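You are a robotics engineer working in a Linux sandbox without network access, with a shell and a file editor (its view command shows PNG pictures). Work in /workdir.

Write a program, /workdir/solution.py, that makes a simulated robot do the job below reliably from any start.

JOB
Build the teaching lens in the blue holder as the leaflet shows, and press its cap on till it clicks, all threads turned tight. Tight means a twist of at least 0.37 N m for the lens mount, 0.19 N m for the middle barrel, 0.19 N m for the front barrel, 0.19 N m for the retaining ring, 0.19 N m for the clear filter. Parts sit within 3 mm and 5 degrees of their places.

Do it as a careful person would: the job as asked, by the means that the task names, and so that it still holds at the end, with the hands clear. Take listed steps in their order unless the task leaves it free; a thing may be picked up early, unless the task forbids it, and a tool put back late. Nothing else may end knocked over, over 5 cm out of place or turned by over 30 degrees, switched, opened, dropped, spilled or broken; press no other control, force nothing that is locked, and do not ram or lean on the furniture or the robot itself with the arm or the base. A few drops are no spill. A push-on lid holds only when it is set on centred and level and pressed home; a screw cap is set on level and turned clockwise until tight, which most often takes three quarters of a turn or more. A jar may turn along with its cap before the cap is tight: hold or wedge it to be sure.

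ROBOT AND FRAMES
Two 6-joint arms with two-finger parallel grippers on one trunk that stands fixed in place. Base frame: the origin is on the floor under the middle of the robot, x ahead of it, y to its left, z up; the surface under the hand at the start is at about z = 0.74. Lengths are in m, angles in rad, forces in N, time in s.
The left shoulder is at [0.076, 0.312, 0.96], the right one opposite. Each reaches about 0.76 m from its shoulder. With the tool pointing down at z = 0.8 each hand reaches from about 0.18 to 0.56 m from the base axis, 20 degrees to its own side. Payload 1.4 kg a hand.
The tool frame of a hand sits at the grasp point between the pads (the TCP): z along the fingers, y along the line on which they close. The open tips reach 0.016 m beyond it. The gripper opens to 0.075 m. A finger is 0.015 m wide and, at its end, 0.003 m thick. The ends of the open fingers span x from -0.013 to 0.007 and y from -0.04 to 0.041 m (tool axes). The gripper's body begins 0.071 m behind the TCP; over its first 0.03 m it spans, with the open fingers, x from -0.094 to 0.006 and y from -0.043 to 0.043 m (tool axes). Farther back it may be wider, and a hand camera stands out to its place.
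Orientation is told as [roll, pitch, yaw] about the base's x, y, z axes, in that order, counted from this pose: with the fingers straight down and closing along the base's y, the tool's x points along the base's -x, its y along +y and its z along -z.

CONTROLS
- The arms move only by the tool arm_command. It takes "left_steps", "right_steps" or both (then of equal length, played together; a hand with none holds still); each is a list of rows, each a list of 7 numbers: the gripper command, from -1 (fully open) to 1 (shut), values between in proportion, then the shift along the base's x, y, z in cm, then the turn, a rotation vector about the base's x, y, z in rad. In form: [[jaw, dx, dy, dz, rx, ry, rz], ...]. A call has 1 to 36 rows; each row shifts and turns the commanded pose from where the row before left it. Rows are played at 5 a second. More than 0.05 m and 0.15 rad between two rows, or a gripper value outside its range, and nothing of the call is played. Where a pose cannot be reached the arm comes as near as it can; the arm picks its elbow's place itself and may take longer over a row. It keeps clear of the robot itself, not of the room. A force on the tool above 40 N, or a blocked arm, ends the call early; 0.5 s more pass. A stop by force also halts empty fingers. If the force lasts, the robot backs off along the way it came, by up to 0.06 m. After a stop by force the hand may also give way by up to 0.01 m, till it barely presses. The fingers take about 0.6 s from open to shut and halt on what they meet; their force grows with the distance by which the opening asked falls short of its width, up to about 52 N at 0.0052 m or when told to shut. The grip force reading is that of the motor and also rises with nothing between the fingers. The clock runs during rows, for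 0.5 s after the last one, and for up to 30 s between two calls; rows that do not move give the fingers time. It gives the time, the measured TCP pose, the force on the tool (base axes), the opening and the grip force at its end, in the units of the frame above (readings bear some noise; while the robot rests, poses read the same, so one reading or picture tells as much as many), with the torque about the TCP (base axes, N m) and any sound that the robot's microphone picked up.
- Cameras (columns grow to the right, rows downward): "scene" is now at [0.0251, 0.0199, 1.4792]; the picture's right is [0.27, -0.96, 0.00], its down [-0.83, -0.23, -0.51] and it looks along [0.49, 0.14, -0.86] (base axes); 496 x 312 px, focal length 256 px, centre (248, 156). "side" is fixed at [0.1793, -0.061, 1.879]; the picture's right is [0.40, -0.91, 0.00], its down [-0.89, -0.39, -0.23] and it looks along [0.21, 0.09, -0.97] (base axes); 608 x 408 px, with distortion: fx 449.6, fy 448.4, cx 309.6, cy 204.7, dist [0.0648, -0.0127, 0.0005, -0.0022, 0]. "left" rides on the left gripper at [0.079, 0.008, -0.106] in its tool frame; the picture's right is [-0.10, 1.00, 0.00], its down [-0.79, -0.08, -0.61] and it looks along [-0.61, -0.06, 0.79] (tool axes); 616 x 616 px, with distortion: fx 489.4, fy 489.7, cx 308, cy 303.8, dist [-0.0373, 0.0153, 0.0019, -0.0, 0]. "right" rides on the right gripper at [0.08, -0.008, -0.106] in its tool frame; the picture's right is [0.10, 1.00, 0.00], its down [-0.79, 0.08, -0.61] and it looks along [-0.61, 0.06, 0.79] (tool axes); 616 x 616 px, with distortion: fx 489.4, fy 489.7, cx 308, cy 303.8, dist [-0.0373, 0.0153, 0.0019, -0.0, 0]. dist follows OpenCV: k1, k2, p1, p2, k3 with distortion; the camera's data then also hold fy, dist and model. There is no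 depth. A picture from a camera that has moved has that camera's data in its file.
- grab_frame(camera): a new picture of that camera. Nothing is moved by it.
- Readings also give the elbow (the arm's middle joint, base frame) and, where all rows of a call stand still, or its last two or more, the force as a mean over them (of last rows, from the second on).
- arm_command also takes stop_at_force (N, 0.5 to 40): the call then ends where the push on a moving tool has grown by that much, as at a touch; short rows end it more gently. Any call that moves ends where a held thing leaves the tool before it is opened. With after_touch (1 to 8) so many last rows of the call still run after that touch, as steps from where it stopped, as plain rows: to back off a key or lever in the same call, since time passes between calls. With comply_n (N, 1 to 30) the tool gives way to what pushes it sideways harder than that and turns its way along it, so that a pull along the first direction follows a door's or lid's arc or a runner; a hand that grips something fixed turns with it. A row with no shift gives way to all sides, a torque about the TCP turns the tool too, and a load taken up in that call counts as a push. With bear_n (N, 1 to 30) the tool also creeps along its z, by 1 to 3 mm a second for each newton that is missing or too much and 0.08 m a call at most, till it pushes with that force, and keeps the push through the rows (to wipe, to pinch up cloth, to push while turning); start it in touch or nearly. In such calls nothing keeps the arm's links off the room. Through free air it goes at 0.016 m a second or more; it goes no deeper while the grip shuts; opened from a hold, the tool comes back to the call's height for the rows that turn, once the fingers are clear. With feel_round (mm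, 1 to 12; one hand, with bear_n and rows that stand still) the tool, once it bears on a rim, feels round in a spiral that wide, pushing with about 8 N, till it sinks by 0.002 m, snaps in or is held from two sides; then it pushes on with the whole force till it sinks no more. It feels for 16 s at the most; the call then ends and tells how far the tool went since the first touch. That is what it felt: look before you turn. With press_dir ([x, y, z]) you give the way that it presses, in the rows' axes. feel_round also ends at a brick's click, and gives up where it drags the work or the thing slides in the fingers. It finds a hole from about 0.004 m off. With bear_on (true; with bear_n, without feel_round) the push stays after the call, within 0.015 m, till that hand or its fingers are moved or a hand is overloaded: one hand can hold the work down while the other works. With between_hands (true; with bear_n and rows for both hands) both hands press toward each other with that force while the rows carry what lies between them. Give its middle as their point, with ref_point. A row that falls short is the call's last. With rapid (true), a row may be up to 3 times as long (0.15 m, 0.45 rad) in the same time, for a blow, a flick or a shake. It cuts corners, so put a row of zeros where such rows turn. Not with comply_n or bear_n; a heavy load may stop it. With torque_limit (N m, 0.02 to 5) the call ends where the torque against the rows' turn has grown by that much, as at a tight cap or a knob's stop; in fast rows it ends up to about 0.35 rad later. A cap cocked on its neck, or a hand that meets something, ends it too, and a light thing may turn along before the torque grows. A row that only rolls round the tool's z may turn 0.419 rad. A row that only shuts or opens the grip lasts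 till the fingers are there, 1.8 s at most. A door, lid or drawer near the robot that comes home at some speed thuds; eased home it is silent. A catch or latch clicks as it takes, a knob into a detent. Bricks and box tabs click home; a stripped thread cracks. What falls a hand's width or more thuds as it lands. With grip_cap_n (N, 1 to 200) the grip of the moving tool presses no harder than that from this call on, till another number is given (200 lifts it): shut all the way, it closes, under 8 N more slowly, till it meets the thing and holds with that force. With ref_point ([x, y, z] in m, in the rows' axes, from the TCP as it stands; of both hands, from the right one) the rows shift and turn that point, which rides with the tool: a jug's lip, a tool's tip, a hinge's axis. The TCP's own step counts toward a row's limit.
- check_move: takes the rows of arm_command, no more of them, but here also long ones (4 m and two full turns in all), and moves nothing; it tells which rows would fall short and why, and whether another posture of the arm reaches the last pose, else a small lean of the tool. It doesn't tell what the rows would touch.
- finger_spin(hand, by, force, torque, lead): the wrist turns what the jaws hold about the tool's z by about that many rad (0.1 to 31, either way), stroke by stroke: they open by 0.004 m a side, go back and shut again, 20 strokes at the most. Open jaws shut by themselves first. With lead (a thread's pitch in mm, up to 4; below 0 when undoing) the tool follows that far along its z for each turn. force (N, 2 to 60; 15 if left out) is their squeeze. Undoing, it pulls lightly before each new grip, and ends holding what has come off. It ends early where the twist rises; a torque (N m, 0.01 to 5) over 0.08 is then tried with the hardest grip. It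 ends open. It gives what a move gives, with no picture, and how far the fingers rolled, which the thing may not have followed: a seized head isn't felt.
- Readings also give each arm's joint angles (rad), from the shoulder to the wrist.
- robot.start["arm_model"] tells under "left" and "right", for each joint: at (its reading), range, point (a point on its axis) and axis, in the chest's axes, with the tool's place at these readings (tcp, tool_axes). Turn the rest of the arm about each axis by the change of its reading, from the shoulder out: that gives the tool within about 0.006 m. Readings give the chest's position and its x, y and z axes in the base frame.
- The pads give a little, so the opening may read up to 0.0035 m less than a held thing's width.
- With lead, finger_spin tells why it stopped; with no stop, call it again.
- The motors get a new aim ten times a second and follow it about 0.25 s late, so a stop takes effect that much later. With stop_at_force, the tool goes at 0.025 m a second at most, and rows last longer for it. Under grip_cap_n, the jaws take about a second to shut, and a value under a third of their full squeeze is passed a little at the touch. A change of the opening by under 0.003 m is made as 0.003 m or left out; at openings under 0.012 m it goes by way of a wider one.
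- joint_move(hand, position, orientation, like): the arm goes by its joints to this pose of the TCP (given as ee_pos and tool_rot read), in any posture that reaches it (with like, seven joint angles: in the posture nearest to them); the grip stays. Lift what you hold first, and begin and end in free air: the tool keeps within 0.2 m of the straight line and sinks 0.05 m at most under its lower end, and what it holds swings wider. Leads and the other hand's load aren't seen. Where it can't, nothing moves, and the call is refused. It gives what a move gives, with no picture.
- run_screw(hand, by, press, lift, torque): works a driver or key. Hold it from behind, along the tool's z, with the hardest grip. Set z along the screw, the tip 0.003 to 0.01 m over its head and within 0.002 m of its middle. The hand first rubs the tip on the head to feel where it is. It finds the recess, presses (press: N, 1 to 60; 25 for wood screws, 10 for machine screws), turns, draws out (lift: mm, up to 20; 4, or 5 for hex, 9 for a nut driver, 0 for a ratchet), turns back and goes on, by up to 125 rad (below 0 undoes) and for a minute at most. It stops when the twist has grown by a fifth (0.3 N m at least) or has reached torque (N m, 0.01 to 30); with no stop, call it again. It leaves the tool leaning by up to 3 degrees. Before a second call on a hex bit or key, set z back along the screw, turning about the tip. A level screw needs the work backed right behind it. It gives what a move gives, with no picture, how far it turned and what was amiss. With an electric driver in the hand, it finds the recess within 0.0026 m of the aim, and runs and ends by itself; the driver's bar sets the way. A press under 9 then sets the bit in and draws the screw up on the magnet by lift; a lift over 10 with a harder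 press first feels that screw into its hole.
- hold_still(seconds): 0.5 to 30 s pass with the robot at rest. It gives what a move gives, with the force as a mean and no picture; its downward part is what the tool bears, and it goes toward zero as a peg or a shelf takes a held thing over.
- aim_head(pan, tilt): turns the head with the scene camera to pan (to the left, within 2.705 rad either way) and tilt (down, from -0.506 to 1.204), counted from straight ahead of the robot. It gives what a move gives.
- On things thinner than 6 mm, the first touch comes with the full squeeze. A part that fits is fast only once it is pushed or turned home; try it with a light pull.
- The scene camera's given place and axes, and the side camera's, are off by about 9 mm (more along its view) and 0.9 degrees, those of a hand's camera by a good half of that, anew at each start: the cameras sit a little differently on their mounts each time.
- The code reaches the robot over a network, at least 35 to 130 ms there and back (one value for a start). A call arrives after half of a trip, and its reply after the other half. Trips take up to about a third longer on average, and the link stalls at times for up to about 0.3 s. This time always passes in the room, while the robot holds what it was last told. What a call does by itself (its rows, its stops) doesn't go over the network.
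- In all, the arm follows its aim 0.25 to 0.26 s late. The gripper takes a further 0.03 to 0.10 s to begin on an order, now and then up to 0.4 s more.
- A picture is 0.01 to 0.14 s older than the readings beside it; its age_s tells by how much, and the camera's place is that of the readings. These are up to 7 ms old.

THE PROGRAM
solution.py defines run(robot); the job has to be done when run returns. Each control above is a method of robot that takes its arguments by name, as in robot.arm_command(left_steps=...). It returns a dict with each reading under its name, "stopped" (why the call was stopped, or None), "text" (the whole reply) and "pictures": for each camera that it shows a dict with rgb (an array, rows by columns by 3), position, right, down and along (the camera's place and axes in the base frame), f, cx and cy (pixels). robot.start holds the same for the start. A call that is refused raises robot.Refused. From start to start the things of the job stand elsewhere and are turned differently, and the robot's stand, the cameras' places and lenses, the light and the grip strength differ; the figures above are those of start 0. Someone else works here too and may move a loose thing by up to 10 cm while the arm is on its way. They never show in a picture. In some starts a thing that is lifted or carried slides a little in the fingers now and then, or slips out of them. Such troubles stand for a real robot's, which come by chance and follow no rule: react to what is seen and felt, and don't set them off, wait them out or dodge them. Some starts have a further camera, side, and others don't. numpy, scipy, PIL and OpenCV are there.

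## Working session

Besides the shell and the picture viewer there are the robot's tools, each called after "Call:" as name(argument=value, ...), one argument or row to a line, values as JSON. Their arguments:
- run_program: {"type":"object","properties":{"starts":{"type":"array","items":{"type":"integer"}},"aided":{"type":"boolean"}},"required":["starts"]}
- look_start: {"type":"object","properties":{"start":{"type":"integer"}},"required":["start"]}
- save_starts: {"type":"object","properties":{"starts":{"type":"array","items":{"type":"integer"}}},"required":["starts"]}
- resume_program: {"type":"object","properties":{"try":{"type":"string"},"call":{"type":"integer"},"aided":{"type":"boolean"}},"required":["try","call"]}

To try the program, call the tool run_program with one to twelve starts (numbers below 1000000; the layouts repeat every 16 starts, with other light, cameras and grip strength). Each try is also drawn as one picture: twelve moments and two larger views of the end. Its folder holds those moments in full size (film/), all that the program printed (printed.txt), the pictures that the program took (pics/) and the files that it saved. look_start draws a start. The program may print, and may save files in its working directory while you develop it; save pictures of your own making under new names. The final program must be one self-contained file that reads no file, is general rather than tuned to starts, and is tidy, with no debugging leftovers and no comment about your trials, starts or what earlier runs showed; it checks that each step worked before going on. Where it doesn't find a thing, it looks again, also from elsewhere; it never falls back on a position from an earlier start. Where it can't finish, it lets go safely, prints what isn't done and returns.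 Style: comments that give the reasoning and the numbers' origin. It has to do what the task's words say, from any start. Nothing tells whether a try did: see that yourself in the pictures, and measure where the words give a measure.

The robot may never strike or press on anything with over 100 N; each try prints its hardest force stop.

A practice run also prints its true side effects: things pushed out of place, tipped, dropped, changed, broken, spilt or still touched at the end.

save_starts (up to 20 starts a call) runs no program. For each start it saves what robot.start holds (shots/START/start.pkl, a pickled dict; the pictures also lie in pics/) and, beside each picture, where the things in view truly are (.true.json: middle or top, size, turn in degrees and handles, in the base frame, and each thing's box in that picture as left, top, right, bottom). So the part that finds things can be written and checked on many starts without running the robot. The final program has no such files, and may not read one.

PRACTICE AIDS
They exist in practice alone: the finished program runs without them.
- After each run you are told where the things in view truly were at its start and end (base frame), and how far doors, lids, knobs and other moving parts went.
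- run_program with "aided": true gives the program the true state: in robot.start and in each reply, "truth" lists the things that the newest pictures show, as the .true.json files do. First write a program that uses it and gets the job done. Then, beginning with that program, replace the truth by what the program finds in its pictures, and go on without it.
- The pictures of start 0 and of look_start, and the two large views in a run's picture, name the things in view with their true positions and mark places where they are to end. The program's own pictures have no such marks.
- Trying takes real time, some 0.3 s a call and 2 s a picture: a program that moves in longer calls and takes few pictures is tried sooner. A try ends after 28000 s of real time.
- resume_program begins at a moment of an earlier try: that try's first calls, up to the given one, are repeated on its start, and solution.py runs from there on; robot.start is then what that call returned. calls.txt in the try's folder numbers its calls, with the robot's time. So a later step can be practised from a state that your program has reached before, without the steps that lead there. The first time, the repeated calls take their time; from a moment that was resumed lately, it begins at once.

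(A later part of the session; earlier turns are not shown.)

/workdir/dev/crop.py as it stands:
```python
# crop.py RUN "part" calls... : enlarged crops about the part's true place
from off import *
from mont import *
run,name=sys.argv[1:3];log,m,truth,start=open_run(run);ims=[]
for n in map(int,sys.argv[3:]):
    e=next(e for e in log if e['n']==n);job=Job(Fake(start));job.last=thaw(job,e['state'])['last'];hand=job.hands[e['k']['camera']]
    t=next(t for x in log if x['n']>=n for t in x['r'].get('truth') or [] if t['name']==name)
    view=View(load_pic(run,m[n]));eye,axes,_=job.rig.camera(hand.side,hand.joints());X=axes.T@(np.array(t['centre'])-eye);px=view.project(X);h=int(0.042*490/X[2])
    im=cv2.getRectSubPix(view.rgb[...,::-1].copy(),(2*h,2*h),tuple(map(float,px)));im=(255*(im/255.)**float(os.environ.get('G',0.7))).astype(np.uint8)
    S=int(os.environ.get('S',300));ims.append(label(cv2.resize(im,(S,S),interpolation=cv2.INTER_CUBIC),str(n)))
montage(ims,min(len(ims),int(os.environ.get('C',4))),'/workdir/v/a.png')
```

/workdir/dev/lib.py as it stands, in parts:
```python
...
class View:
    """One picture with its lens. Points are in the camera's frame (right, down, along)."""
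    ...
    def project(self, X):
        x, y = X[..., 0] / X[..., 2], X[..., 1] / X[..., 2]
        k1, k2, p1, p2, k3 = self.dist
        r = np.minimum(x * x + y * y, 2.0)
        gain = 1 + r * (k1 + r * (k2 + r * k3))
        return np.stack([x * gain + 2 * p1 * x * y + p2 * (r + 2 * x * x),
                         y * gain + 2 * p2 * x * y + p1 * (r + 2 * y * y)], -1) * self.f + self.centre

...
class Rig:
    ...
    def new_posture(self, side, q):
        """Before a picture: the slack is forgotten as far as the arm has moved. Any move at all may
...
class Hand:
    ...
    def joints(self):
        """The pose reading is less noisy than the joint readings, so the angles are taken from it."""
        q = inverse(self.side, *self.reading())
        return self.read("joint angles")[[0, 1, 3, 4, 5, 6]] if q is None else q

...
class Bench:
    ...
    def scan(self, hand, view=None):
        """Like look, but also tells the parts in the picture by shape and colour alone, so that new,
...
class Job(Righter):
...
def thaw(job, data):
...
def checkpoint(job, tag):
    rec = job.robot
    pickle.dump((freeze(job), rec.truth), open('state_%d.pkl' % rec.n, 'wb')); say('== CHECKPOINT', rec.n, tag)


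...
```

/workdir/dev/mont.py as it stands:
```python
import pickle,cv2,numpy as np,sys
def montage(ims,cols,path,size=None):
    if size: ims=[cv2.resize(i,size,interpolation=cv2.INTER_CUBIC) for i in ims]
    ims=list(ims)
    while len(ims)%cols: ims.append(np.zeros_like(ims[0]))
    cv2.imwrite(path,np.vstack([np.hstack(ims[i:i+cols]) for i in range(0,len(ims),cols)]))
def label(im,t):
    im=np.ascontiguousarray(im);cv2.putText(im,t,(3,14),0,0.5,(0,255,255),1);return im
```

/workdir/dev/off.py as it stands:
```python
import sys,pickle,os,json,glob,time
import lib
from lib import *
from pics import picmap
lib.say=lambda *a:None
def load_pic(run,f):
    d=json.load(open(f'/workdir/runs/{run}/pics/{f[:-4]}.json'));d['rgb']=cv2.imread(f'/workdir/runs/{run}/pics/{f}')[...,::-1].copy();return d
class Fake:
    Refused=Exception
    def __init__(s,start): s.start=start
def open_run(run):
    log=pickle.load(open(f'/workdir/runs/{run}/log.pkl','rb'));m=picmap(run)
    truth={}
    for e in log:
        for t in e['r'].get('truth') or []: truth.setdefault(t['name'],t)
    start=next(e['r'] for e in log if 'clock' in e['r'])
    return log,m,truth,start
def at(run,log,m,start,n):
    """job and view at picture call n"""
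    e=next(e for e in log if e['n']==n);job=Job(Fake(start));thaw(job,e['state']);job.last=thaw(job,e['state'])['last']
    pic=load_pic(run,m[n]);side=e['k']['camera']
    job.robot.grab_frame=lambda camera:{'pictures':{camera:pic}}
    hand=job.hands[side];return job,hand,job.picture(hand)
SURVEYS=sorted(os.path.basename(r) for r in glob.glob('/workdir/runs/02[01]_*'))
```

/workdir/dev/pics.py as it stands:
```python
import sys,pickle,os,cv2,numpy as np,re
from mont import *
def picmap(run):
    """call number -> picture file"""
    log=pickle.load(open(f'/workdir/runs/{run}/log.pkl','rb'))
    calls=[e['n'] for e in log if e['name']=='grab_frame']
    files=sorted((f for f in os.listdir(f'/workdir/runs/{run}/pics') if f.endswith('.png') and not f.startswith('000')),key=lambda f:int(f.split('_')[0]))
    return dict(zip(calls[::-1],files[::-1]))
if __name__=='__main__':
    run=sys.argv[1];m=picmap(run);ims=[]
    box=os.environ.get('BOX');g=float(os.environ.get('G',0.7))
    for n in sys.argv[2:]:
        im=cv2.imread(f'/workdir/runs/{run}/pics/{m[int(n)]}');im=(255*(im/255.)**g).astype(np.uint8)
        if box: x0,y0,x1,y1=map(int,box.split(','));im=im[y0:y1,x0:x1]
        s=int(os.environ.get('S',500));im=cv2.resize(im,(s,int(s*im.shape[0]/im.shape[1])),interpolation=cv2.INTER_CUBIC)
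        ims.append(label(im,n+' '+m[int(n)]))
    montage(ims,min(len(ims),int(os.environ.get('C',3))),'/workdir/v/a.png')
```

View /workdir/runs/034_start5/film.png

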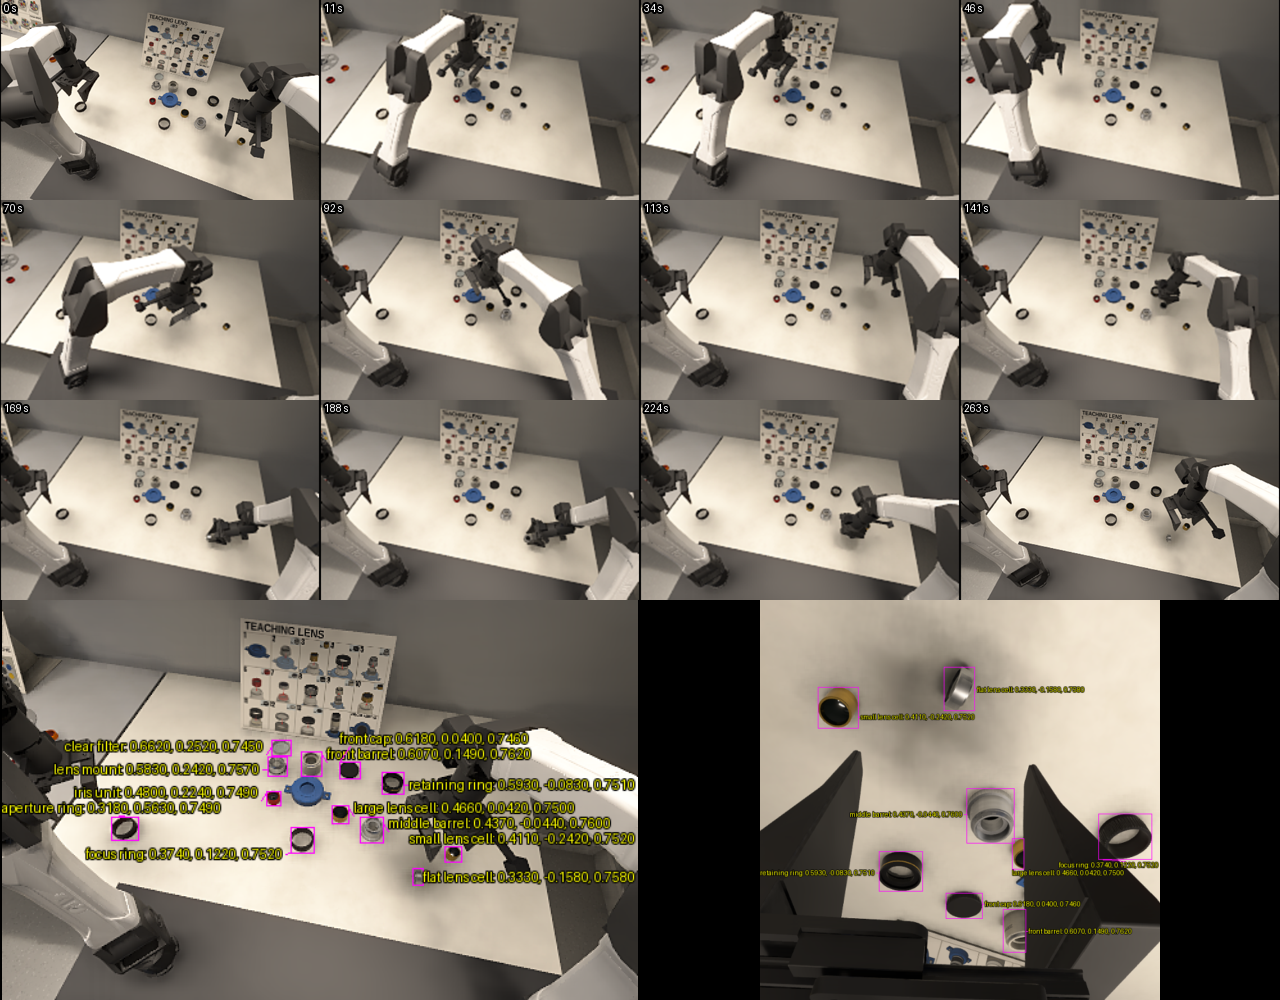

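Call:
run_program(
  starts=[0,1,2,4,6,7,10,11,14],
  aided=true,
)

```text
start 0: the program ran to its end; ended at 233 s after 149 calls; force stops 0; side effects: none; picture: runs/035_start0/film.png
truly, at the start (base frame, m): small lens cell middle [0.593, 0.159, 0.752], turned -177.0 degrees; aperture ring middle [0.406, 0.411, 0.749], turned 56.0 degrees; iris unit middle [0.396, 0.232, 0.749], turned 161.0 degrees; flat lens cell middle [0.372, -0.147, 0.747], turned 145.0 degrees; focus ring middle [0.472, 0.61, 0.752], turned 13.0 degrees; large lens cell middle [0.34, 0.553, 0.75], turned -80.0 degrees; lens mount middle [0.545, 0.27, 0.757], turned -127.0 degrees; middle barrel middle [0.403, 0.022, 0.76], turned -147.0 degrees; front barrel middle [0.548, -0.007, 0.762], turned -44.0 degrees; retaining ring middle [0.651, -0.258, 0.751], turned 144.0 degrees; clear filter middle [0.439, 0.149, 0.745], turned -97.0 degrees; front cap middle [0.604, 0.097, 0.746], turned -175.0 degrees
truly, at the end (base frame, m): small lens cell middle [0.593, 0.159, 0.752], turned -177.0 degrees; aperture ring middle [0.335, 0.31, 0.768], turned -107.0 degrees; iris unit middle [0.396, 0.232, 0.749], turned 161.0 degrees; flat lens cell middle [0.372, -0.147, 0.747], turned 145.0 degrees; focus ring middle [0.472, 0.61, 0.752], turned 13.0 degrees; large lens cell middle [0.34, 0.553, 0.75], turned -80.0 degrees; lens mount middle [0.347, 0.327, 0.757], turned -151.0 degrees; middle barrel middle [0.403, 0.022, 0.76], turned -147.0 degrees; front barrel middle [0.548, -0.007, 0.762], turned -44.0 degrees; retaining ring middle [0.651, -0.258, 0.751], turned 144.0 degrees; clear filter middle [0.439, 0.149, 0.745], turned -97.0 degrees; front cap middle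 [0.604, 0.097, 0.746], turned -175.0 degrees

start 1: the program ran to its end; ended at 294 s after 176 calls; force stops 0; side effects: none; picture: runs/035_start1/film.png
truly, at the start (base frame, m): small lens cell middle [0.472, 0.136, 0.752], turned 0.0 degrees; aperture ring middle [0.577, 0.374, 0.749], turned -129.0 degrees; iris unit middle [0.523, 0.64, 0.749], turned -114.0 degrees; flat lens cell middle [0.53, 0.002, 0.747], turned -21.0 degrees; focus ring middle [0.435, 0.229, 0.752], turned -163.0 degrees; large lens cell middle [0.348, 0.413, 0.75], turned 167.0 degrees; lens mount middle [0.374, 0.333, 0.757], turned -164.0 degrees; middle barrel middle [0.511, -0.191, 0.76], turned -56.0 degrees; front barrel middle [0.595, 0.112, 0.762], turned -64.0 degrees; retaining ring middle [0.605, 0.022, 0.751], turned 77.0 degrees; clear filter middle [0.603, 0.22, 0.745], turned 174.0 degrees; front cap middle [0.439, -0.032, 0.746], turned 69.0 degrees; leaflet middle [0.77, 0.221, 0.873], turned -94.0 degrees
truly, at the end (base frame, m): small lens cell middle [0.317, -0.033, 0.755], turned -156.0 degrees; aperture ring middle [0.577, 0.374, 0.749], turned -129.0 degrees; iris unit middle [0.523, 0.64, 0.749], turned -114.0 degrees; flat lens cell middle [0.53, 0.002, 0.747], turned -21.0 degrees; focus ring middle [0.435, 0.229, 0.752], turned -163.0 degrees; large lens cell middle [0.348, 0.413, 0.75], turned 167.0 degrees; lens mount middle [0.374, 0.333, 0.757], turned -164.0 degrees; middle barrel middle [0.511, -0.191, 0.76], turned -56.0 degrees; front barrel middle [0.595, 0.112, 0.762], turned -64.0 degrees; retaining ring middle [0.605, 0.022, 0.751], turned 77.0 degrees; clear filter middle [0.603, 0.22, 0.745], turned 174.0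 degrees; front cap middle [0.439, -0.032, 0.746], turned 69.0 degrees

start 2: the program ran to its end; ended at 310 s after 183 calls; force stops 0; side effects: none; picture: runs/035_start2/film.png
truly, at the start (base frame, m): small lens cell middle [0.68, -0.006, 0.752], turned 23.0 degrees; aperture ring middle [0.634, 0.603, 0.749], turned -168.0 degrees; iris unit middle [0.454, 0.518, 0.749], turned -20.0 degrees; flat lens cell middle [0.54, 0.01, 0.747], turned -168.0 degrees; focus ring middle [0.591, 0.122, 0.752], turned 14.0 degrees; large lens cell middle [0.483, 0.685, 0.75], turned 161.0 degrees; lens mount middle [0.441, 0.116, 0.757], turned 90.0 degrees; middle barrel middle [0.37, -0.093, 0.76], turned 75.0 degrees; front barrel middle [0.498, 0.391, 0.762], turned 56.0 degrees; retaining ring middle [0.389, -0.233, 0.751], turned 149.0 degrees; clear filter middle [0.304, 0.229, 0.745], turned -165.0 degrees; front cap middle [0.419, 0.279, 0.746], turned 90.0 degrees
truly, at the end (base frame, m): small lens cell middle [0.68, -0.006, 0.752], turned 23.0 degrees; aperture ring middle [0.333, 0.575, 0.749], turned 130.0 degrees; iris unit middle [0.454, 0.518, 0.749], turned -20.0 degrees; flat lens cell middle [0.54, 0.01, 0.747], turned -168.0 degrees; focus ring middle [0.591, 0.122, 0.752], turned 14.0 degrees; large lens cell middle [0.483, 0.685, 0.75], turned 161.0 degrees; lens mount middle [0.441, 0.116, 0.757], turned 90.0 degrees; middle barrel middle [0.37, -0.093, 0.76], turned 75.0 degrees; front barrel middle [0.498, 0.391, 0.762], turned 56.0 degrees; retaining ring middle [0.389, -0.233, 0.751], turned 149.0 degrees; clear filter middle [0.304, 0.229, 0.745], turned -165.0 degrees; front cap middle [0.419, 0.279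, 0.746], turned 90.0 degrees

start 4: the program ran to its end; ended at 295 s after 185 calls; force stops 0; side effects: none; picture: runs/035_start4/film.png
truly, at the start (base frame, m): small lens cell middle [0.6, -0.216, 0.752], turned -152.0 degrees; aperture ring middle [0.545, 0.364, 0.749], turned 34.0 degrees; iris unit middle [0.667, 0.447, 0.749], turned -27.0 degrees; flat lens cell middle [0.514, -0.222, 0.747], turned 45.0 degrees; focus ring middle [0.486, 0.264, 0.752], turned 133.0 degrees; large lens cell middle [0.364, 0.361, 0.75], turned 24.0 degrees; lens mount middle [0.429, 0.45, 0.757], turned -155.0 degrees; middle barrel middle [0.487, -0.126, 0.76], turned -79.0 degrees; front barrel middle [0.293, 0.033, 0.762], turned -95.0 degrees; retaining ring middle [0.412, 0.141, 0.751], turned 71.0 degrees; clear filter middle [0.552, 0.056, 0.745], turned -154.0 degrees; front cap middle [0.59, 0.244, 0.746], turned 1.0 degrees
truly, at the end (base frame, m): small lens cell middle [0.6, -0.216, 0.752], turned -152.0 degrees; aperture ring middle [0.545, 0.364, 0.749], turned 34.0 degrees; iris unit middle [0.324, 0.47, 0.758], turned -4.0 degrees; flat lens cell middle [0.514, -0.222, 0.747], turned 45.0 degrees; focus ring middle [0.486, 0.264, 0.752], turned 133.0 degrees; large lens cell middle [0.364, 0.361, 0.75], turned 24.0 degrees; lens mount middle [0.429, 0.45, 0.757], turned -155.0 degrees; middle barrel middle [0.487, -0.126, 0.76], turned -79.0 degrees; front barrel middle [0.293, 0.033, 0.762], turned -95.0 degrees; retaining ring middle [0.412, 0.141, 0.751], turned 71.0 degrees; clear filter middle [0.552, 0.056, 0.745], turned -154.0 degrees; front cap middle [0.59, 0.244, 0.746], turned 1.0 degrees

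start 6: the program ran to its end; ended at 217 s after 130 calls; force stops 0; side effects: none; picture: runs/035_start6/film.png
truly, at the start (base frame, m): small lens cell middle [0.633, 0.154, 0.752], turned -40.0 degrees; aperture ring middle [0.405, 0.52, 0.749], turned -57.0 degrees; iris unit middle [0.612, 0.601, 0.749], turned -148.0 degrees; flat lens cell middle [0.519, 0.027, 0.747], turned -65.0 degrees; focus ring middle [0.54, 0.375, 0.752], turned 57.0 degrees; large lens cell middle [0.363, 0.317, 0.75], turned 178.0 degrees; lens mount middle [0.399, 0.424, 0.757], turned 106.0 degrees; middle barrel middle [0.496, -0.22, 0.76], turned 62.0 degrees; front barrel middle [0.59, 0.067, 0.762], turned 88.0 degrees; retaining ring middle [0.651, -0.148, 0.751], turned -102.0 degrees; clear filter middle [0.446, 0.212, 0.745], turned -5.0 degrees; front cap middle [0.629, 0.24, 0.746], turned 69.0 degrees
truly, at the end (base frame, m): small lens cell middle [0.633, 0.154, 0.752], turned -40.0 degrees; aperture ring middle [0.405, 0.52, 0.749], turned -57.0 degrees; iris unit middle [0.612, 0.601, 0.749], turned -148.0 degrees; flat lens cell middle [0.519, 0.027, 0.747], turned -65.0 degrees; focus ring middle [0.538, 0.375, 0.752], turned 60.0 degrees; large lens cell middle [0.363, 0.317, 0.75], turned 178.0 degrees; lens mount middle [0.355, 0.373, 0.757], turned 116.0 degrees; middle barrel middle [0.496, -0.22, 0.76], turned 62.0 degrees; front barrel middle [0.59, 0.067, 0.762], turned 88.0 degrees; retaining ring middle [0.651, -0.148, 0.751], turned -102.0 degrees; clear filter middle [0.446, 0.212, 0.745], turned -5.0 degrees; front cap middle [0.629, 0.24, 0.746], turned 69.0 degrees

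start 7: the program ran to its end; ended at 310 s after 186 calls; force stops 0; side effects: none; picture: runs/035_start7/film.png
truly, at the start (base frame, m): small lens cell middle [0.422, 0.11, 0.752], turned 53.0 degrees; aperture ring middle [0.645, 0.462, 0.749], turned 21.0 degrees; iris unit middle [0.414, 0.37, 0.749], turned 63.0 degrees; flat lens cell middle [0.318, 0.117, 0.747], turned 136.0 degrees; focus ring middle [0.513, 0.479, 0.752], turned 47.0 degrees; large lens cell middle [0.464, 0.292, 0.75], turned -178.0 degrees; lens mount middle [0.431, 0.218, 0.757], turned -29.0 degrees; middle barrel middle [0.457, -0.112, 0.76], turned -85.0 degrees; front barrel middle [0.559, -0.073, 0.762], turned -73.0 degrees; retaining ring middle [0.616, -0.184, 0.751], turned 63.0 degrees; clear filter middle [0.595, 0.106, 0.745], turned -143.0 degrees; front cap middle [0.59, 0.368, 0.746], turned 33.0 degrees
truly, at the end (base frame, m): small lens cell middle [0.422, 0.11, 0.752], turned 53.0 degrees; aperture ring middle [0.645, 0.462, 0.749], turned 21.0 degrees; iris unit middle [0.414, 0.37, 0.749], turned 63.0 degrees; flat lens cell middle [0.318, 0.117, 0.747], turned 136.0 degrees; focus ring middle [0.513, 0.479, 0.752], turned 47.0 degrees; large lens cell middle [0.464, 0.292, 0.75], turned -178.0 degrees; lens mount middle [0.431, 0.218, 0.757], turned -29.0 degrees; middle barrel middle [0.457, -0.112, 0.76], turned -85.0 degrees; front barrel middle [0.421, -0.228, 0.769], turned 33.0 degrees; retaining ring middle [0.616, -0.184, 0.751], turned 63.0 degrees; clear filter middle [0.595, 0.106, 0.745], turned -143.0 degrees; front cap middle [0.59, 0.368, 0.746], turned 33.0 degrees

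start 10: the program ran to its end; ended at 307 s after 191 calls; force stops 0; side effects: none; picture: runs/035_start10/film.png
truly, at the start (base frame, m): small lens cell middle [0.685, -0.221, 0.752], turned 111.0 degrees; aperture ring middle [0.404, 0.575, 0.749], turned -70.0 degrees; iris unit middle [0.498, 0.401, 0.749], turned 107.0 degrees; flat lens cell middle [0.286, -0.182, 0.747], turned 126.0 degrees; focus ring middle [0.57, 0.273, 0.752], turned -25.0 degrees; large lens cell middle [0.402, 0.129, 0.75], turned 142.0 degrees; lens mount middle [0.603, 0.576, 0.757], turned -146.0 degrees; middle barrel middle [0.598, -0.083, 0.76], turned 86.0 degrees; front barrel middle [0.426, 0.004, 0.762], turned -179.0 degrees; retaining ring middle [0.56, -0.215, 0.751], turned 128.0 degrees; clear filter middle [0.638, 0.441, 0.745], turned 163.0 degrees; front cap middle [0.538, 0.031, 0.746], turned -166.0 degrees
truly, at the end (base frame, m): small lens cell middle [0.685, -0.221, 0.752], turned 111.0 degrees; aperture ring middle [0.404, 0.575, 0.749], turned -70.0 degrees; iris unit middle [0.498, 0.401, 0.749], turned 107.0 degrees; flat lens cell middle [0.286, -0.182, 0.747], turned 126.0 degrees; focus ring middle [0.57, 0.273, 0.752], turned -25.0 degrees; large lens cell middle [0.402, 0.129, 0.75], turned 142.0 degrees; lens mount middle [0.603, 0.576, 0.757], turned -146.0 degrees; middle barrel middle [0.598, -0.083, 0.76], turned 86.0 degrees; front barrel middle [0.426, 0.004, 0.762], turned -179.0 degrees; retaining ring middle [0.56, -0.215, 0.751], turned 128.0 degrees; clear filter middle [0.389, 0.368, 0.768], turned 170.0 degrees; front cap middle [0.538, 0.031, 0.746], turned -166.0 degrees

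start 11: the program ran to its end; ended at 340 s after 183 calls; force stops 0; side effects: none; picture: runs/035_start11/film.png
truly, at the start (base frame, m): small lens cell middle [0.553, 0.077, 0.752], turned -104.0 degrees; aperture ring middle [0.443, 0.099, 0.749], turned 62.0 degrees; iris unit middle [0.559, 0.333, 0.749], turned -134.0 degrees; flat lens cell middle [0.538, -0.206, 0.747], turned -64.0 degrees; focus ring middle [0.333, 0.621, 0.752], turned -81.0 degrees; large lens cell middle [0.593, 0.235, 0.75], turned -162.0 degrees; lens mount middle [0.342, 0.088, 0.757], turned 134.0 degrees; middle barrel middle [0.389, -0.069, 0.76], turned 34.0 degrees; front barrel middle [0.631, 0.046, 0.762], turned 90.0 degrees; retaining ring middle [0.567, -0.079, 0.751], turned -114.0 degrees; clear filter middle [0.421, 0.188, 0.745], turned -85.0 degrees; front cap middle [0.671, -0.156, 0.746], turned 35.0 degrees
truly, at the end (base frame, m): small lens cell middle [0.553, 0.077, 0.752], turned -104.0 degrees; aperture ring middle [0.443, 0.099, 0.749], turned 62.0 degrees; iris unit middle [0.559, 0.333, 0.749], turned -134.0 degrees; flat lens cell middle [0.538, -0.206, 0.747], turned -64.0 degrees; focus ring middle [0.333, 0.621, 0.752], turned -81.0 degrees; large lens cell middle [0.593, 0.235, 0.75], turned -162.0 degrees; lens mount middle [0.342, 0.088, 0.757], turned 134.0 degrees; middle barrel middle [0.389, -0.069, 0.76], turned 34.0 degrees; front barrel middle [0.631, 0.046, 0.762], turned 90.0 degrees; retaining ring middle [0.567, -0.079, 0.751], turned -114.0 degrees; clear filter middle [0.421, 0.188, 0.745], turned -85.0 degrees; front cap middle [0.673, -0.154, 0.746], turned 32.0 degrees

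start 14: the program ran to its end; ended at 463 s after 247 calls; force stops 0; side effects: none; picture: runs/035_start14/film.png
truly, at the start (base frame, m): small lens cell middle [0.424, 0.2, 0.752], turned 112.0 degrees; aperture ring middle [0.415, 0.34, 0.749], turned -3.0 degrees; iris unit middle [0.363, 0.527, 0.749], turned 15.0 degrees; flat lens cell middle [0.479, -0.199, 0.747], turned 12.0 degrees; focus ring middle [0.578, 0.036, 0.752], turned 171.0 degrees; large lens cell middle [0.519, 0.261, 0.75], turned 164.0 degrees; lens mount middle [0.349, 0.241, 0.757], turned 1.0 degrees; middle barrel middle [0.357, -0.194, 0.76], turned -3.0 degrees; front barrel middle [0.424, -0.085, 0.762], turned -38.0 degrees; retaining ring middle [0.568, -0.128, 0.751], turned -76.0 degrees; clear filter middle [0.396, 0.114, 0.745], turned -73.0 degrees; front cap middle [0.593, 0.158, 0.746], turned -164.0 degrees
truly, at the end (base frame, m): small lens cell middle [0.424, 0.2, 0.752], turned 112.0 degrees; aperture ring middle [0.415, 0.34, 0.749], turned -3.0 degrees; iris unit middle [0.363, 0.527, 0.749], turned 15.0 degrees; flat lens cell middle [0.479, -0.199, 0.747], turned 12.0 degrees; focus ring middle [0.578, 0.036, 0.752], turned 171.0 degrees; large lens cell middle [0.519, 0.261, 0.75], turned 164.0 degrees; lens mount middle [0.349, 0.241, 0.757], turned 1.0 degrees; middle barrel middle [0.357, -0.194, 0.76], turned -3.0 degrees; front barrel middle [0.424, -0.085, 0.762], turned -38.0 degrees; retaining ring middle [0.485, -0.128, 0.751], turned -47.0 degrees; clear filter middle [0.396, 0.114, 0.745], turned -73.0 degrees; front cap middle [0.593, 0.158, 0.746], turned -164.0 degrees; leaflet middle [0.805, 0.112, 0.873],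 turned -90.0 degrees
<run_path>.Trouble: stopped in row 9 (right hand): the held thing left the tool; the commanded pose is now the measured one
```

```bash
cd /workdir; for s in 0 1 2 4 6 7 10 11 14; do echo "--- $s"; grep -E "TRUTH|ERROR|PART|CHECKP|stopped|heard" runs/035_start$s/say.txt | sed -e 's/foot \[.*\] yaw//' -e 's/F \[.*op/op/' -e 's/== CHECKPOINT/=/' | cut -c1-200 | tr '\n' ';'; echo; done
```

```text
--- 0
= 96 surveyed;PART lens mount;  TRUTH lens mount [0.347, 0.327, 0.757]  -152.0 tilt 0;  TRUTH lens mount [0.347, 0.327, 0.757]  -151.0 tilt 0;= 149 inverted;
--- 1
= 85 surveyed;PART small lens cell;  TRUTH small lens cell [0.345, 0.179, 0.755]  -165.0 tilt 90;  TRUTH small lens cell [0.343, 0.178, 0.752]  168.0 tilt 180;= 137 inverted;  TRUTH small lens cell [0.317, -0.033, 0.755]  -156.0 tilt 90;= 176 lying;
--- 2
= 87 surveyed;PART aperture ring;  TRUTH aperture ring [0.349, 0.58, 0.768]  -166.0 tilt 92;  TRUTH aperture ring [0.35, 0.584, 0.749]  127.0 tilt 180;= 137 inverted;  TRUTH aperture ring [0.333, 0.575, 0.749]  130.0 tilt 180;= 183 lying;
--- 4
= 95 surveyed;PART iris unit;  TRUTH iris unit [0.32, 0.47, 0.758]  -5.0 tilt 90;  TRUTH iris unit [0.32, 0.47, 0.749]  -39.0 tilt 180;= 147 inverted;  TRUTH iris unit [0.324, 0.47, 0.758]  -4.0 tilt 90;= 185 lying;
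--- 6
= 80 surveyed;PART focus ring;#87 t=149 l rows 1 p [0.5427 0.3854 0.7635] yaw 1.68 opped in row 1 (left hand)': 'the held thing left the tool; the commanded pose is now the measured one'};  TRUTH focus ring [0.538, 0.375, 0.752]  60.0 tilt 0;  TRUTH focus ring [0.538, 0.375, 0.752]  60.0 tilt 0;= 130 inverted;
--- 7
= 93 surveyed;PART front barrel;  TRUTH front barrel [0.424, -0.227, 0.769]  -148.0 tilt 90;  TRUTH front barrel [0.418, -0.228, 0.762]  -108.0 tilt 180;= 145 inverted;  TRUTH front barrel [0.421, -0.228, 0.769]  33.0 tilt 90;= 186 lying;
--- 10
= 97 surveyed;PART clear filter;  TRUTH clear filter [0.39, 0.367, 0.768]  170.0 tilt 90;  TRUTH clear filter [0.388, 0.365, 0.745]  131.0 tilt 180;= 151 inverted;  TRUTH clear filter [0.389, 0.368, 0.768]  170.0 tilt 90;= 191 lying;
--- 11
= 130 surveyed;PART front cap;  TRUTH front cap [0.673, -0.154, 0.746]  32.0 tilt 0;  TRUTH front cap [0.673, -0.154, 0.746]  32.0 tilt 0;= 183 inverted;
--- 14
= 237 surveyed;PART retaining ring;#247 t=463 r rows 17 p [ 0.4637 -0.1249  0.825 ] yaw 1.73 opped in row 9 (right hand)': 'the held thing left the tool; the commanded pose is now the measured one'};ERROR move:815 < travel:1234 < bring:1681 < set_right:1696 < body:2089 Trouble('stopped in row 9 (right hand): the held thing left the tool; the commanded pose is now the measured one');
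```

```bash
cd /workdir; W=150 ./show.py 035_start6 80 100 -v; W=150 ./show.py 035_start11 130 140 -v;  W=150 ./show.py 035_start0 96 118 -v
```

```text
035_start6 
#80r == 80 surveyed
PART focus ring
set right focus ring left [1.68 0.32 0. ] (array([0.2911,0.4581,0.74 ]),np.float64(1.4999999999999996))
#81 r 16 p [ 0.2398 -0.5191 0.9584] yaw -0.60 F [-0.87,1.19,-0.77] Tz 0.01 op 0.0749 0.1 
#82 l 20 p [0.5429 0.386 0.8241] yaw 1.68 F [-3.54,-0.29,-0.34] Tz -0.01 op 0.071 0.0 
#83 l 6 p [0.5439 0.386 0.772 ] yaw 1.68 F [-0.3,-0.2,0.5] Tz -0.01 op 0.071 0.0 
#84 l 2 p [0.5435 0.386 0.7665] yaw 1.68 F [0.5,0.0,0.2] Tz -0.04 op 0.071 0.0 
#85 l 2 p [0.5412 0.3852 0.7621] yaw 1.68 F [-1.1,1.0,0.0] Tz 0.03 op 0.071 0.0 
#86 l 2 p [0.5426 0.3854 0.7642] yaw 1.68 F [0.0,0.2,0.7] Tz -0.03 op 0.071 0.0 
#87 l 1 p [0.5427 0.3854 0.7635] yaw 1.68 F [-0.28,-0.06,-0.05] Tz -0.02 op 0.055 0.1 stopped in row 1 (left hand): the held thing left the tool 
#89 l 4 p [0.5411 0.3862 0.8179] yaw 1.68 F [-0.7,-0.3,-0.3] Tz 0.0 op 0.055 0.1 
#90 l 18 p [0.2893 0.4529 0.8221] yaw 1.50 F [1.03,0.04,-0.12] Tz -0.01 op 0.055 0.2 
#91 l 6 p [0.2904 0.4554 0.7701] yaw 1.50 F [1.2,0.1,0.7] Tz 0.02 op 0.055 0.1 
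#92 l 2 p [0.2909 0.4539 0.7688] yaw 1.50 F [1.0,0.8,-0.7] Tz 0.02 op 0.055 0.1 
#93 l 3 p [0.2889 0.4531 0.7619] yaw 1.50 F [0.04,-0.26,0.73] Tz -0.02 op 0.055 0.1 
#94 l 1 p [0.289 0.4531 0.7616] yaw 1.50 F [0.01,-0.09,0.05] Tz 0.0 op 0.0691 0.1 
#95 l 14 p [0.2914 0.4623 0.7693] yaw 1.49 F [0.2,-0.4,0.4] Tz -0.02 op 0.0691 0.0 
#96 l 2 p [0.2909 0.4617 0.7658] yaw 1.49 F [-0.9,0.1,1.0] Tz 0.0 op 0.0691 0.0 
#97 l 1 p [0.2909 0.4614 0.7651] yaw 1.50 F [0.2,0.44,-0.03] Tz -0.03 op 0.055 0.1 
#98 l 22 p [0.291 0.4461 0.7839] yaw 1.50 F [-0.3,0.5,0.2] Tz -0.02 op 0.055 0.0 
#99 l 2 p [0.2898 0.446 0.7777] yaw 1.50 F [0.1,0.6,0.8] Tz 0.02 op 0.055 0.1 
#100 l 3 p [0.2868 0.4449 0.7703] yaw 1.50 F [-0.6,-0.16,0.58] Tz 0.01 op 0.055 0.0 
035_start11 
#130 == 130 surveyed
PART front cap
set right front cap right [0.53 0.52 0. ] (array([ 0.4282,-0.2631,0.74 ]),np.float64(1.2999999999999998))
#131 l 26 p [0.24 0.5205 0.9604] yaw 0.61 F [-0.72,-0.39,-0.46] Tz 0.02 op 0.075 0.2 
#132 r 24 p [ 0.6627 -0.1621 0.8361] yaw 0.53 F [-5.36,-1.24,0.1] Tz 0.01 op 0.0701 0.0 
#133 r 8 p [ 0.6581 -0.1628 0.7678] yaw 0.53 F [-5.0,-0.8,1.5] Tz -0.01 op 0.0701 0.0 
#134 r 2 p [ 0.6584 -0.1613 0.7648] yaw 0.53 F [-5.8,-1.3,0.3] Tz 0.01 op 0.0701 0.1 
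#135 r 2 p [ 0.654 -0.1624 0.7542] yaw 0.53 F [1.0,0.2,-0.1] Tz 0.03 op 0.0701 0.2 
#136 r 2 p [ 0.6573 -0.1604 0.7603] yaw 0.53 F [1.3,-0.2,0.1] Tz 0.02 op 0.0701 0.0 
#137 r 1 p [ 0.6563 -0.1619 0.7615] yaw 0.53 F [-1.56,-0.49,-0.01] Tz -0.01 op 0.0541 0.1 
#138 r 4 p [ 0.6503 -0.1634 0.8158] yaw 0.53 F [-12.7,-3.3,-1.5] Tz -0.02 op 0.0541 0.1 
#139 r 22 p [ 0.4326 -0.2681 0.8198] yaw 1.30 F [1.61,-0.07,-0.09] Tz -0.01 op 0.0541 0.0 
#140 r 6 p [ 0.4281 -0.2686 0.7671] yaw 1.30 F [-1.3,0.6,0.1] Tz 0.01 op 0.0541 0.1 
035_start0 
#96 == 96 surveyed
PART lens mount
set right lens mount left [1.44 0.32 0. ] (array([0.3386,0.328 ,0.74 ]),np.float64(0.9999999999999998))
#97 l 16 p [0.5368 0.2667 0.8288] yaw 1.44 F [-0.92,-0.18,0.13] Tz -0.02 op 0.0591 0.1 
#98 l 6 p [0.5378 0.2663 0.7764] yaw 1.44 F [-0.1,0.8,0.2] Tz 0.0 op 0.0591 0.0 
#99 l 2 p [0.5375 0.2664 0.7711] yaw 1.44 F [-0.1,0.4,-0.3] Tz -0.01 op 0.0591 0.0 
#100 l 2 p [0.5365 0.2677 0.7697] yaw 1.44 F [-1.0,-0.7,0.5] Tz 0.0 op 0.0591 0.0 
#101 l 2 p [0.5354 0.2678 0.7685] yaw 1.44 F [0.0,-0.6,0.0] Tz -0.01 op 0.0591 0.0 
#102 l 1 p [0.5347 0.2678 0.7675] yaw 1.44 F [-0.18,0.1,-0.21] Tz 0.03 op 0.0453 25.4 
#103 l 4 p [0.531 0.2693 0.8187] yaw 1.44 F [2.3,-0.5,-0.9] Tz 0.01 op 0.0453 25.1 
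#104 l 17 p [0.335 0.3234 0.8253] yaw 1.00 F [1.4,-0.46,-1.23] Tz 0.06 op 0.0453 25.2 
#105 l 6 p [0.3369 0.324 0.7742] yaw 1.00 F [0.4,-0.2,-0.5] Tz 0.01 op 0.0453 24.6 
#106 l 2 p [0.3364 0.3249 0.7737] yaw 1.00 F [-0.9,0.0,-0.6] Tz 0.0 op 0.0453 25.9 
#107 l 2 p [0.3364 0.3248 0.7737] yaw 1.00 F [0.2,-1.3,-1.4] Tz 0.01 op 0.0453 25.9 
#108 l 3 p [0.3356 0.325 0.7685] yaw 1.00 F [-0.82,0.07,1.67] Tz -0.01 op 0.0453 25.3 
#109 l 1 p [0.3356 0.325 0.768 ] yaw 1.00 F [-0.64,-0.26,0.9] Tz -0.02 op 0.0675 0.1 
#110 l 14 p [0.3422 0.3301 0.7743] yaw 1.00 F [-1.2,-0.8,-1.0] Tz -0.01 op 0.0675 0.0 
#111 l 2 p [0.3415 0.3305 0.7704] yaw 1.00 F [-0.3,-0.8,0.7] Tz -0.01 op 0.0675 0.0 
#112 l 2 p [0.341 0.3316 0.7696] yaw 1.00 F [-0.1,0.0,0.1] Tz 0.01 op 0.0675 0.1 
#113 l 1 p [0.3412 0.3315 0.7701] yaw 1.00 F [-1.03,-0.39,0.65] Tz 0.02 op 0.0477 50.3 
#114 l 22 p [0.3311 0.3175 0.7809] yaw 1.00 F [0.9,-0.4,1.6] Tz 0.01 op 0.0477 49.8 
#115 l 2 p [0.3307 0.3169 0.775 ] yaw 1.00 F [0.0,0.1,0.5] Tz 0.0 op 0.0477 50.2 
#116 l 2 p [0.3321 0.3173 0.7758] yaw 1.00 F [-0.3,1.1,-0.8] Tz 0.02 op 0.0477 50.7 
#117 l 3 p [0.3297 0.3174 0.7687] yaw 1.00 F [0.34,-0.24,0.51] Tz 0.03 op 0.0477 50.1 
#118 l 1 p [0.3297 0.3171 0.7686] yaw 1.00 F [-0.03,0.22,0.51] Tz -0.01 op 0.0666 0.0 
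```

```bash
cd /workdir; grep -E "NEW|search|MISS|picture" runs/035_start14/say.txt | sed -e 's/ picture.*//' -e 's/score//' -e 's/share//' -e "s/'//g" -e 's/, \[[^]]*\])/)/' | tr -s ' ' | tr '\n' ' ' | cut -c1-5000; echo; echo; grep -E "NEW|search|MISS|picture" runs/035_start11/say.txt | sed -e 's/ picture.*//' -e 's/score//' -e 's/share//' -e "s/'//g" -e 's/, \[[^]]*\])/)/' | tr -s ' ' | tr '\n' ' ' | cut -c1-3000
```

```text
#4 #7 #10 #13 #16 #19 #22  NEW clear filter 0.47 [0.736 0.084 0.737] was 0.00   NEW flat lens cell 0.54 [0.738 0.26 0.736] was 0.00  #25  NEW small lens cell 0.84 [0.423 0.191 0.739] was 0.00   NEW large lens cell 0.91 [0.518 0.25 0.741] was 0.00   NEW clear filter 0.67 [0.394 0.105 0.739] was 0.47  #28  NEW lens mount 0.81 [0.348 0.232 0.741] was 0.00   NEW aperture ring 0.87 [0.415 0.331 0.741] was 0.00  #31 #34 #37 #40 #43 #46  NEW iris unit 0.92 [0.365 0.521 0.741] was 0.00  #49  NEW front barrel 0.71 [ 0.419 -0.094 0.742] was 0.00  #52 #55  NEW retaining ring 0.71 [ 0.562 -0.137 0.74 ] was 0.00   NEW focus ring 0.82 [0.574 0.026 0.74 ] was 0.00   NEW middle barrel 0.43 [0.757 0.098 0.735] was 0.00  #59 #62 #65 #68 #71  MISS flat lens cell ( 0.33 1.00) #74 #77  NEW flat lens cell 0.67 [ 0.472 -0.208 0.741] was 0.00  #80  NEW middle barrel 0.71 [ 0.35 -0.203 0.741] was 0.43  #83 #86 #89 search middle barrel [ 0.3502 -0.2025 0.74 ] 0.7090559917874523 #92 search iris unit [0.366 0.5214 0.74 ] 0.9215162008722942 #96 search front cap [0. 0. 0.74] False #99 #102  MISS clear filter ( 0.42 0.91)  NEW clear filter 0.59 [0.391 0.107 0.743] was 0.78 [clear filter] #105 #108 #111 #114 #117 #120 #123 #126 #129 #132 #136 #139 #142 #145 #148 #151 #155 #158 #161 #164 #167 #170 #173 #176 #179 #182 #185 #188 #192 #196 #199 #202 #205 #209 #213 #216 #219 #222 #225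 #228 #231 #234  NEW front cap 0.81 [0.59 0.147 0.739] was 0.00  #237 


#4 #7 #10 #13 #16 #19 #22  NEW front barrel 0.67 [0.623 0.044 0.739] was 0.00   NEW large lens cell 0.83 [0.587 0.234 0.739] was 0.00   NEW small lens cell 0.76 [0.545 0.075 0.738] was 0.00   NEW flat lens cell 0.43 [0.761 0.191 0.74 ] was 0.00  #25  NEW iris unit 0.80 [0.552 0.331 0.739] was 0.00   NEW aperture ring 0.82 [0.435 0.095 0.74 ] was 0.00   NEW clear filter 0.69 [0.412 0.186 0.748] was 0.00  #28  NEW lens mount 0.66 [0.334 0.086 0.742] was 0.00  #31 #34 #37 #40 #43 #46  NEW focus ring 0.80 [0.328 0.622 0.744] was 0.00  #49  NEW middle barrel 0.68 [ 0.379 -0.07 0.74 ] was 0.00  #52  NEW retaining ring 0.53 [ 0.559 -0.084 0.738] was 0.00  #55 #59 #62 #65 #68 #71  MISS flat lens cell ( 0.05 0.61) #74  NEW front cap 0.54 [ 0.657 -0.16 0.741] was 0.00  #77  NEW flat lens cell 0.52 [ 0.528 -0.209 0.737] was 0.43  #80 #83 #86 #89 search focus ring [0.3251 0.6211 0.74 ] 0.8003338459394271 #93 search front cap [ 0.6587 -0.1593 0.74 ] 0.5382130793525977 #99  MISS front cap ( 0.21 1.00)  MISS retaining ring ( 0.24 0.73)  MISS front barrel ( 0.24 1.00)  NEW front barrel 0.73 [0.636 0.049 0.743] was 0.00 [front barrel]  NEW retaining ring 0.52 [ 0.571 -0.078 0.743] was 0.59 [retaining ring]  NEW front cap 0.57 [ 0.673 -0.157 0.743] was 0.00 [front cap] #104  MISS front cap ( 0.23 1.00)  NEW front cap 0.73 [ 0.664 -0.158 0.735] was 0.00 [front cap] #107  MISS retaining ring ( 0.20 0.60) search front barrel [0.6367 0.0492 0.74 ] 0.7349206213749853 #111  MISS front barrel ( 0.41 1.00)  NEW front barrel 0.67 [0.622 0.043 0.74 ] was 0.73 [front barrel] #114  MISS retaining ring ( 0.23 0.85) search retaining ring [ 0.5721 -0.0763 0.74 ] 0.0 #117  MISS retaining ring ( 0.28 1.00) #121  MISS retaining ring (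 0.20 1.00) #124  MISS retaining ring ( 0.22 1.00) #127  NEW retaining ring 0.59 [ 0.558 -0.083 0.74 ] was 0.00  #130 #154 #165 #170 #174 #177 #180 #183 
```

```bash
cd /workdir/dev; export OMP_NUM_THREADS=1 OPENBLAS_NUM_THREADS=1; cat t54.py; S=250 C=5 python3 crop.py 035_start14 "front cap" 4 10 16 22 25 55 71 99 102 234; for n in 22 25 55 99 102; do python3 t54.py 035_start14 $n "front cap"; done
```

```text
from off import *
run=sys.argv[1];n=int(sys.argv[2]);name=sys.argv[3]
log,m,truth,start=open_run(run)
e=next(e for e in log if e['n']==n);job=Job(Fake(start));job.last=thaw(job,e['state'])['last'];hand=job.hands[e['k']['camera']]
view=View(load_pic(run,m[n]));view.q=hand.joints();job.rig.new_posture(hand.side,view.q);job.block_hand(hand,view)
eye,axes,_=job.rig.camera(hand.side,view.q)
part=next(p for p in KIT if p.name==name);foot=axes.T@(np.r_[truth[name]['centre'][:2],TABLE]-eye)
px=view.project(foot+axes[2]*part.shape.height/2);print('pixel',px,norm(foot))
edges=np.linalg.norm(view.directions,axis=2)
busy=cv2.GaussianBlur(cv2.resize(edges*(view.blocked==0),None,fx=0.25,fy=0.25,interpolation=cv2.INTER_AREA),(0,0),3);c,r=(px/4).astype(int);print('busy',busy[max(r-6,0):r+6,c-6:c+6].max())
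for p in KIT:
    f=find(p.shape,view,foot,axes[2],30,0.0)
    if f and f.score>0.35: print(p.name,'%.2f ev %.0f share %.2f'%(f.score,f.evidence,f.share),tone(p.shape,view,f.foot,f.axis).round(2),has_colour(p,view,f.foot,f.axis))
pixel [231.5523 124.0338] 0.3359943580017694
busy 0.62249327
aperture ring 0.37 ev 4 share 1.00 [-0.69 -0.01 -0.12 -1.61] False
clear filter 0.35 ev 0 share 1.00 [-1.39 -0.13 -0.03 -1.6 ] False
front cap 0.75 ev 53 share 1.00 [-1.6   0.01 -0.04 -1.6 ] True
pixel [306.7108 303.7467] 0.39933195332806853
busy 0.66834265
aperture ring 0.41 ev 12 share 1.00 [-1.56 -0.   -0.03 -1.6 ] True
focus ring 0.41 ev 11 share 1.00 [-1.54  0.   -0.03 -1.6 ] True
retaining ring 0.39 ev 14 share 1.00 [-0.79 -0.39 -0.33 -1.6 ] False
clear filter 0.51 ev 36 share 1.00 [-1.59 -0.   -0.03 -1.59] False
front cap 0.76 ev 45 share 1.00 [-1.6   0.01 -0.03 -1.6 ] True
pixel [516.208   -4.8674] 0.30880814562652914
busy 0.39230964
focus ring 0.37 ev 3 share 0.46 [-0.27 -0.    0.   -1.58] False
retaining ring 0.40 ev 9 share 0.39 [-1.61  0.   -0.05 -1.59] True
clear filter 0.44 ev 12 share 0.48 [-1.62  0.01 -0.05 -1.59] False
front cap 0.80 ev 26 share 0.40 [-1.62  0.01 -0.06 -1.59] True
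pixel [766.5631 229.5672] 0.4434823327055427
pixel [396.0002 434.4238] 0.4656811988882937
busy 0.63912654
lens mount 0.39 ev 3 share 0.39 [9. 9. 9. 9.] False
small lens cell 0.44 ev 3 share 0.37 [9. 9. 9. 9.] False
middle barrel 0.44 ev 8 share 0.33 [9. 9. 9. 9.] False
flat lens cell 0.38 ev 2 share 0.63 [-0.81  0.   -0.03 -1.52] True
front barrel 0.54 ev 5 share 0.10 [9. 9. 9. 9.] False
retaining ring 0.36 ev 2 share 0.64 [-0.69 -0.44 -0.49 -1.54] False
clear filter 0.45 ev 9 share 0.51 [-1.13 -0.05 -0.04 -1.47] False
front cap 0.43 ev 5 share 0.59 [-1.25  0.   -0.23 -1.41] TrueTraceback (most recent call last):
  File "/workdir/dev/crop.py", line 6, in <module>
    e=next(e for e in log if e['n']==n);job=Job(Fake(start));job.last=thaw(job,e['state'])['last'];hand=job.hands[e['k']['camera']]
                                                                                                        ~~~~~~~~~^^^^^^^^^^^^^^^^^^
KeyError: 'scene'
Traceback (most recent call last):
  File "/workdir/dev/t54.py", line 10, in <module>
    busy=cv2.GaussianBlur(cv2.resize(edges*(view.blocked==0),None,fx=0.25,fy=0.25,interpolation=cv2.INTER_AREA),(0,0),3);c,r=(px/4).astype(int);print('busy',busy[max(r-6,0):r+6,c-6:c+6].max())
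                                                                                                                                                             ~~~~~~~~~~~~~~~~~~~~~~~~~~~~~~~~^^
ValueError: zero-size array to reduction operation maximum which has no identity
```

View /workdir/v/a.png

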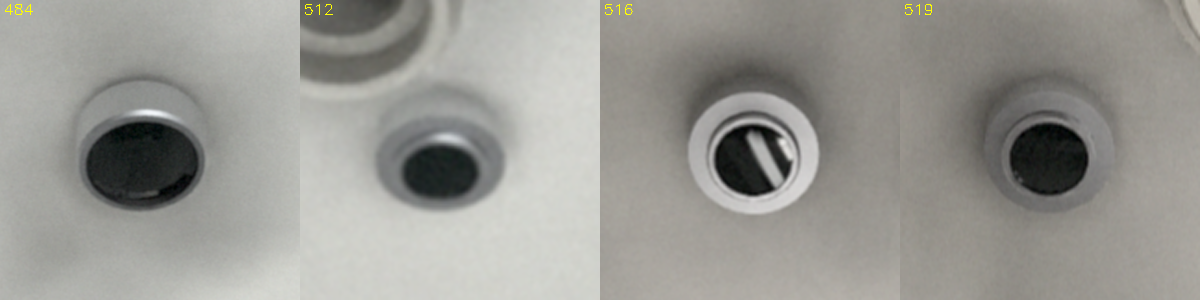

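```bash
cd /workdir/dev; export OMP_NUM_THREADS=1 OPENBLAS_NUM_THREADS=1; cat > t58.py <<'E'
from off import *
run=sys.argv[1];log,m,truth,start=open_run(run)
for n in map(int,sys.argv[2:]):
    e=next(e for e in log if e['n']==n);job=Job(Fake(start));job.last=thaw(job,e['state'])['last'];hand=job.hands[e['k']['camera']]
    view=View(load_pic(run,m[n]));view.q=hand.joints();job.rig.new_posture(hand.side,view.q)
    old=getattr(lib,'identify0',lib.identify);lib.identify0=old
    def ident(things,view,camera,pixel):
        r=old(things,view,camera,pixel);print(pixel.tolist(),r and (r[0].name,'%.2f %.2f'%(r[1].score,r[1].share),view.project(r[1].foot).round()),end='; ');return r
    lib.identify=ident;lib.say=lambda *a:print(*a)
    job.scan(hand,view);print()
    im=view.rgb[...,::-1].copy();im[view.blocked>0,2]=200;cv2.imwrite('/workdir/v/a.png',im)
E
python3 t58.py 035_start14 25 22
```

```text
  seen holder ('score 0.66 share 0.99', [-1.1, -0.5, -0.1])
[266, 70] ('small lens cell', '0.84 1.00', array([265.,  74.])); [402, 174] ('large lens cell', '0.91 1.00', array([396., 183.])); [2, 370] None; [74, 70] ('clear filter', '0.67 1.00', array([117.,  76.])); [454, 2] None; [286, 414] None; [514, 2] None; [374, 394] None; [222, 426] None; [478, 26] None; [258, 414] None; [318, 402] None; [314, 214] None; [406, 382] None; [314, 282] ('front cap', '0.88 0.73', array([292., 300.])); [378, 426] None; [346, 386] None; [510, 34] None; [2, 342] None; [118, 310] None; [350, 418] None; [450, 34] None; [350, 210] None; [154, 246] None; [34, 370] None; [546, 2] None; [298, 190] None; [426, 2] None; [294, 386] None; [314, 434] None; [382, 366] None; [310, 246] None; [354, 182] None; [194, 430] None; [410, 414] None; [2, 402] None; [234, 398] None; [286, 446] None; [158, 218] None; [102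, 2] None; [302, 74] None; [374, 234] None; [474, 58] None; [98, 334] None; [174, 86] None; [222, 94] None; [430, 362] None; [250, 446] None; [138, 286] None; [266, 386] None; [422, 34] None; [206, 402] None; [170, 58] None; [134, 22] None; [226, 66] None; [162, 118] None; [234, 158] None; [226, 126] None; [290, 46] None; [34, 342] None;   NEW small lens cell 0.84 [0.423 0.191 0.739] was 0.00 
  NEW large lens cell 0.91 [0.518 0.25  0.741] was 0.00 
  NEW clear filter 0.67 [0.394 0.105 0.739] was 0.47 

  seen holder ('score 0.68 share 0.59', [3.0, -2.5, -2.5])
[242, 410] None; [382, 330] None; [2, 114] ('focus ring', '0.82 0.68', array([ 35., 140.])); [282, 346] None; [218, 258] ('clear filter', '0.47 0.92', array([215., 268.])); [118, 278] None; [234, 82] ('front cap', '0.85 0.81', array([216., 115.])); [410, 230] ('flat lens cell', '0.54 0.85', array([413., 232.])); [310, 238] None; [318, 270] None; [330, 362] None; [90, 274] None; [342, 226] None; [282, 238] None; [78, 326] None; [34, 334] None; [54, 282] None; [146, 262] None; [338, 406] None; [222, 370] None; [26, 286] None; [450, 206] None; [254, 366] None; [374, 218] None; [254, 242] None; [410, 286] None; [30, 386] None; [354, 342] None; [238, 2] None; [14, 18] None; [2, 406] None; [314, 302] None; [414, 338] None; [62, 354] None; [34, 46] None; [422, 206] None; [614, 322] None; [314, 338] None; [574, 326] None; [6, 334] None; [2, 306] None; [214, 410] None; [226, 314] None; [422, 370] None; [346, 290] None; [482, 206] None; [290, 270] None; [102, 306] None; [338, 2] None; [2, 378] None; [202, 350] None; [174, 246] None; [546, 326] None; [230, 58] None; [378, 302] None; [278, 318] None; [118, 250] None; [274, 414] None; [350, 258] None; [238, 442] None;   NEW clear filter 0.47 [0.736 0.084 0.737] was 0.00 
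  NEW flat lens cell 0.54 [0.738 0.26  0.736] was 0.00 
```

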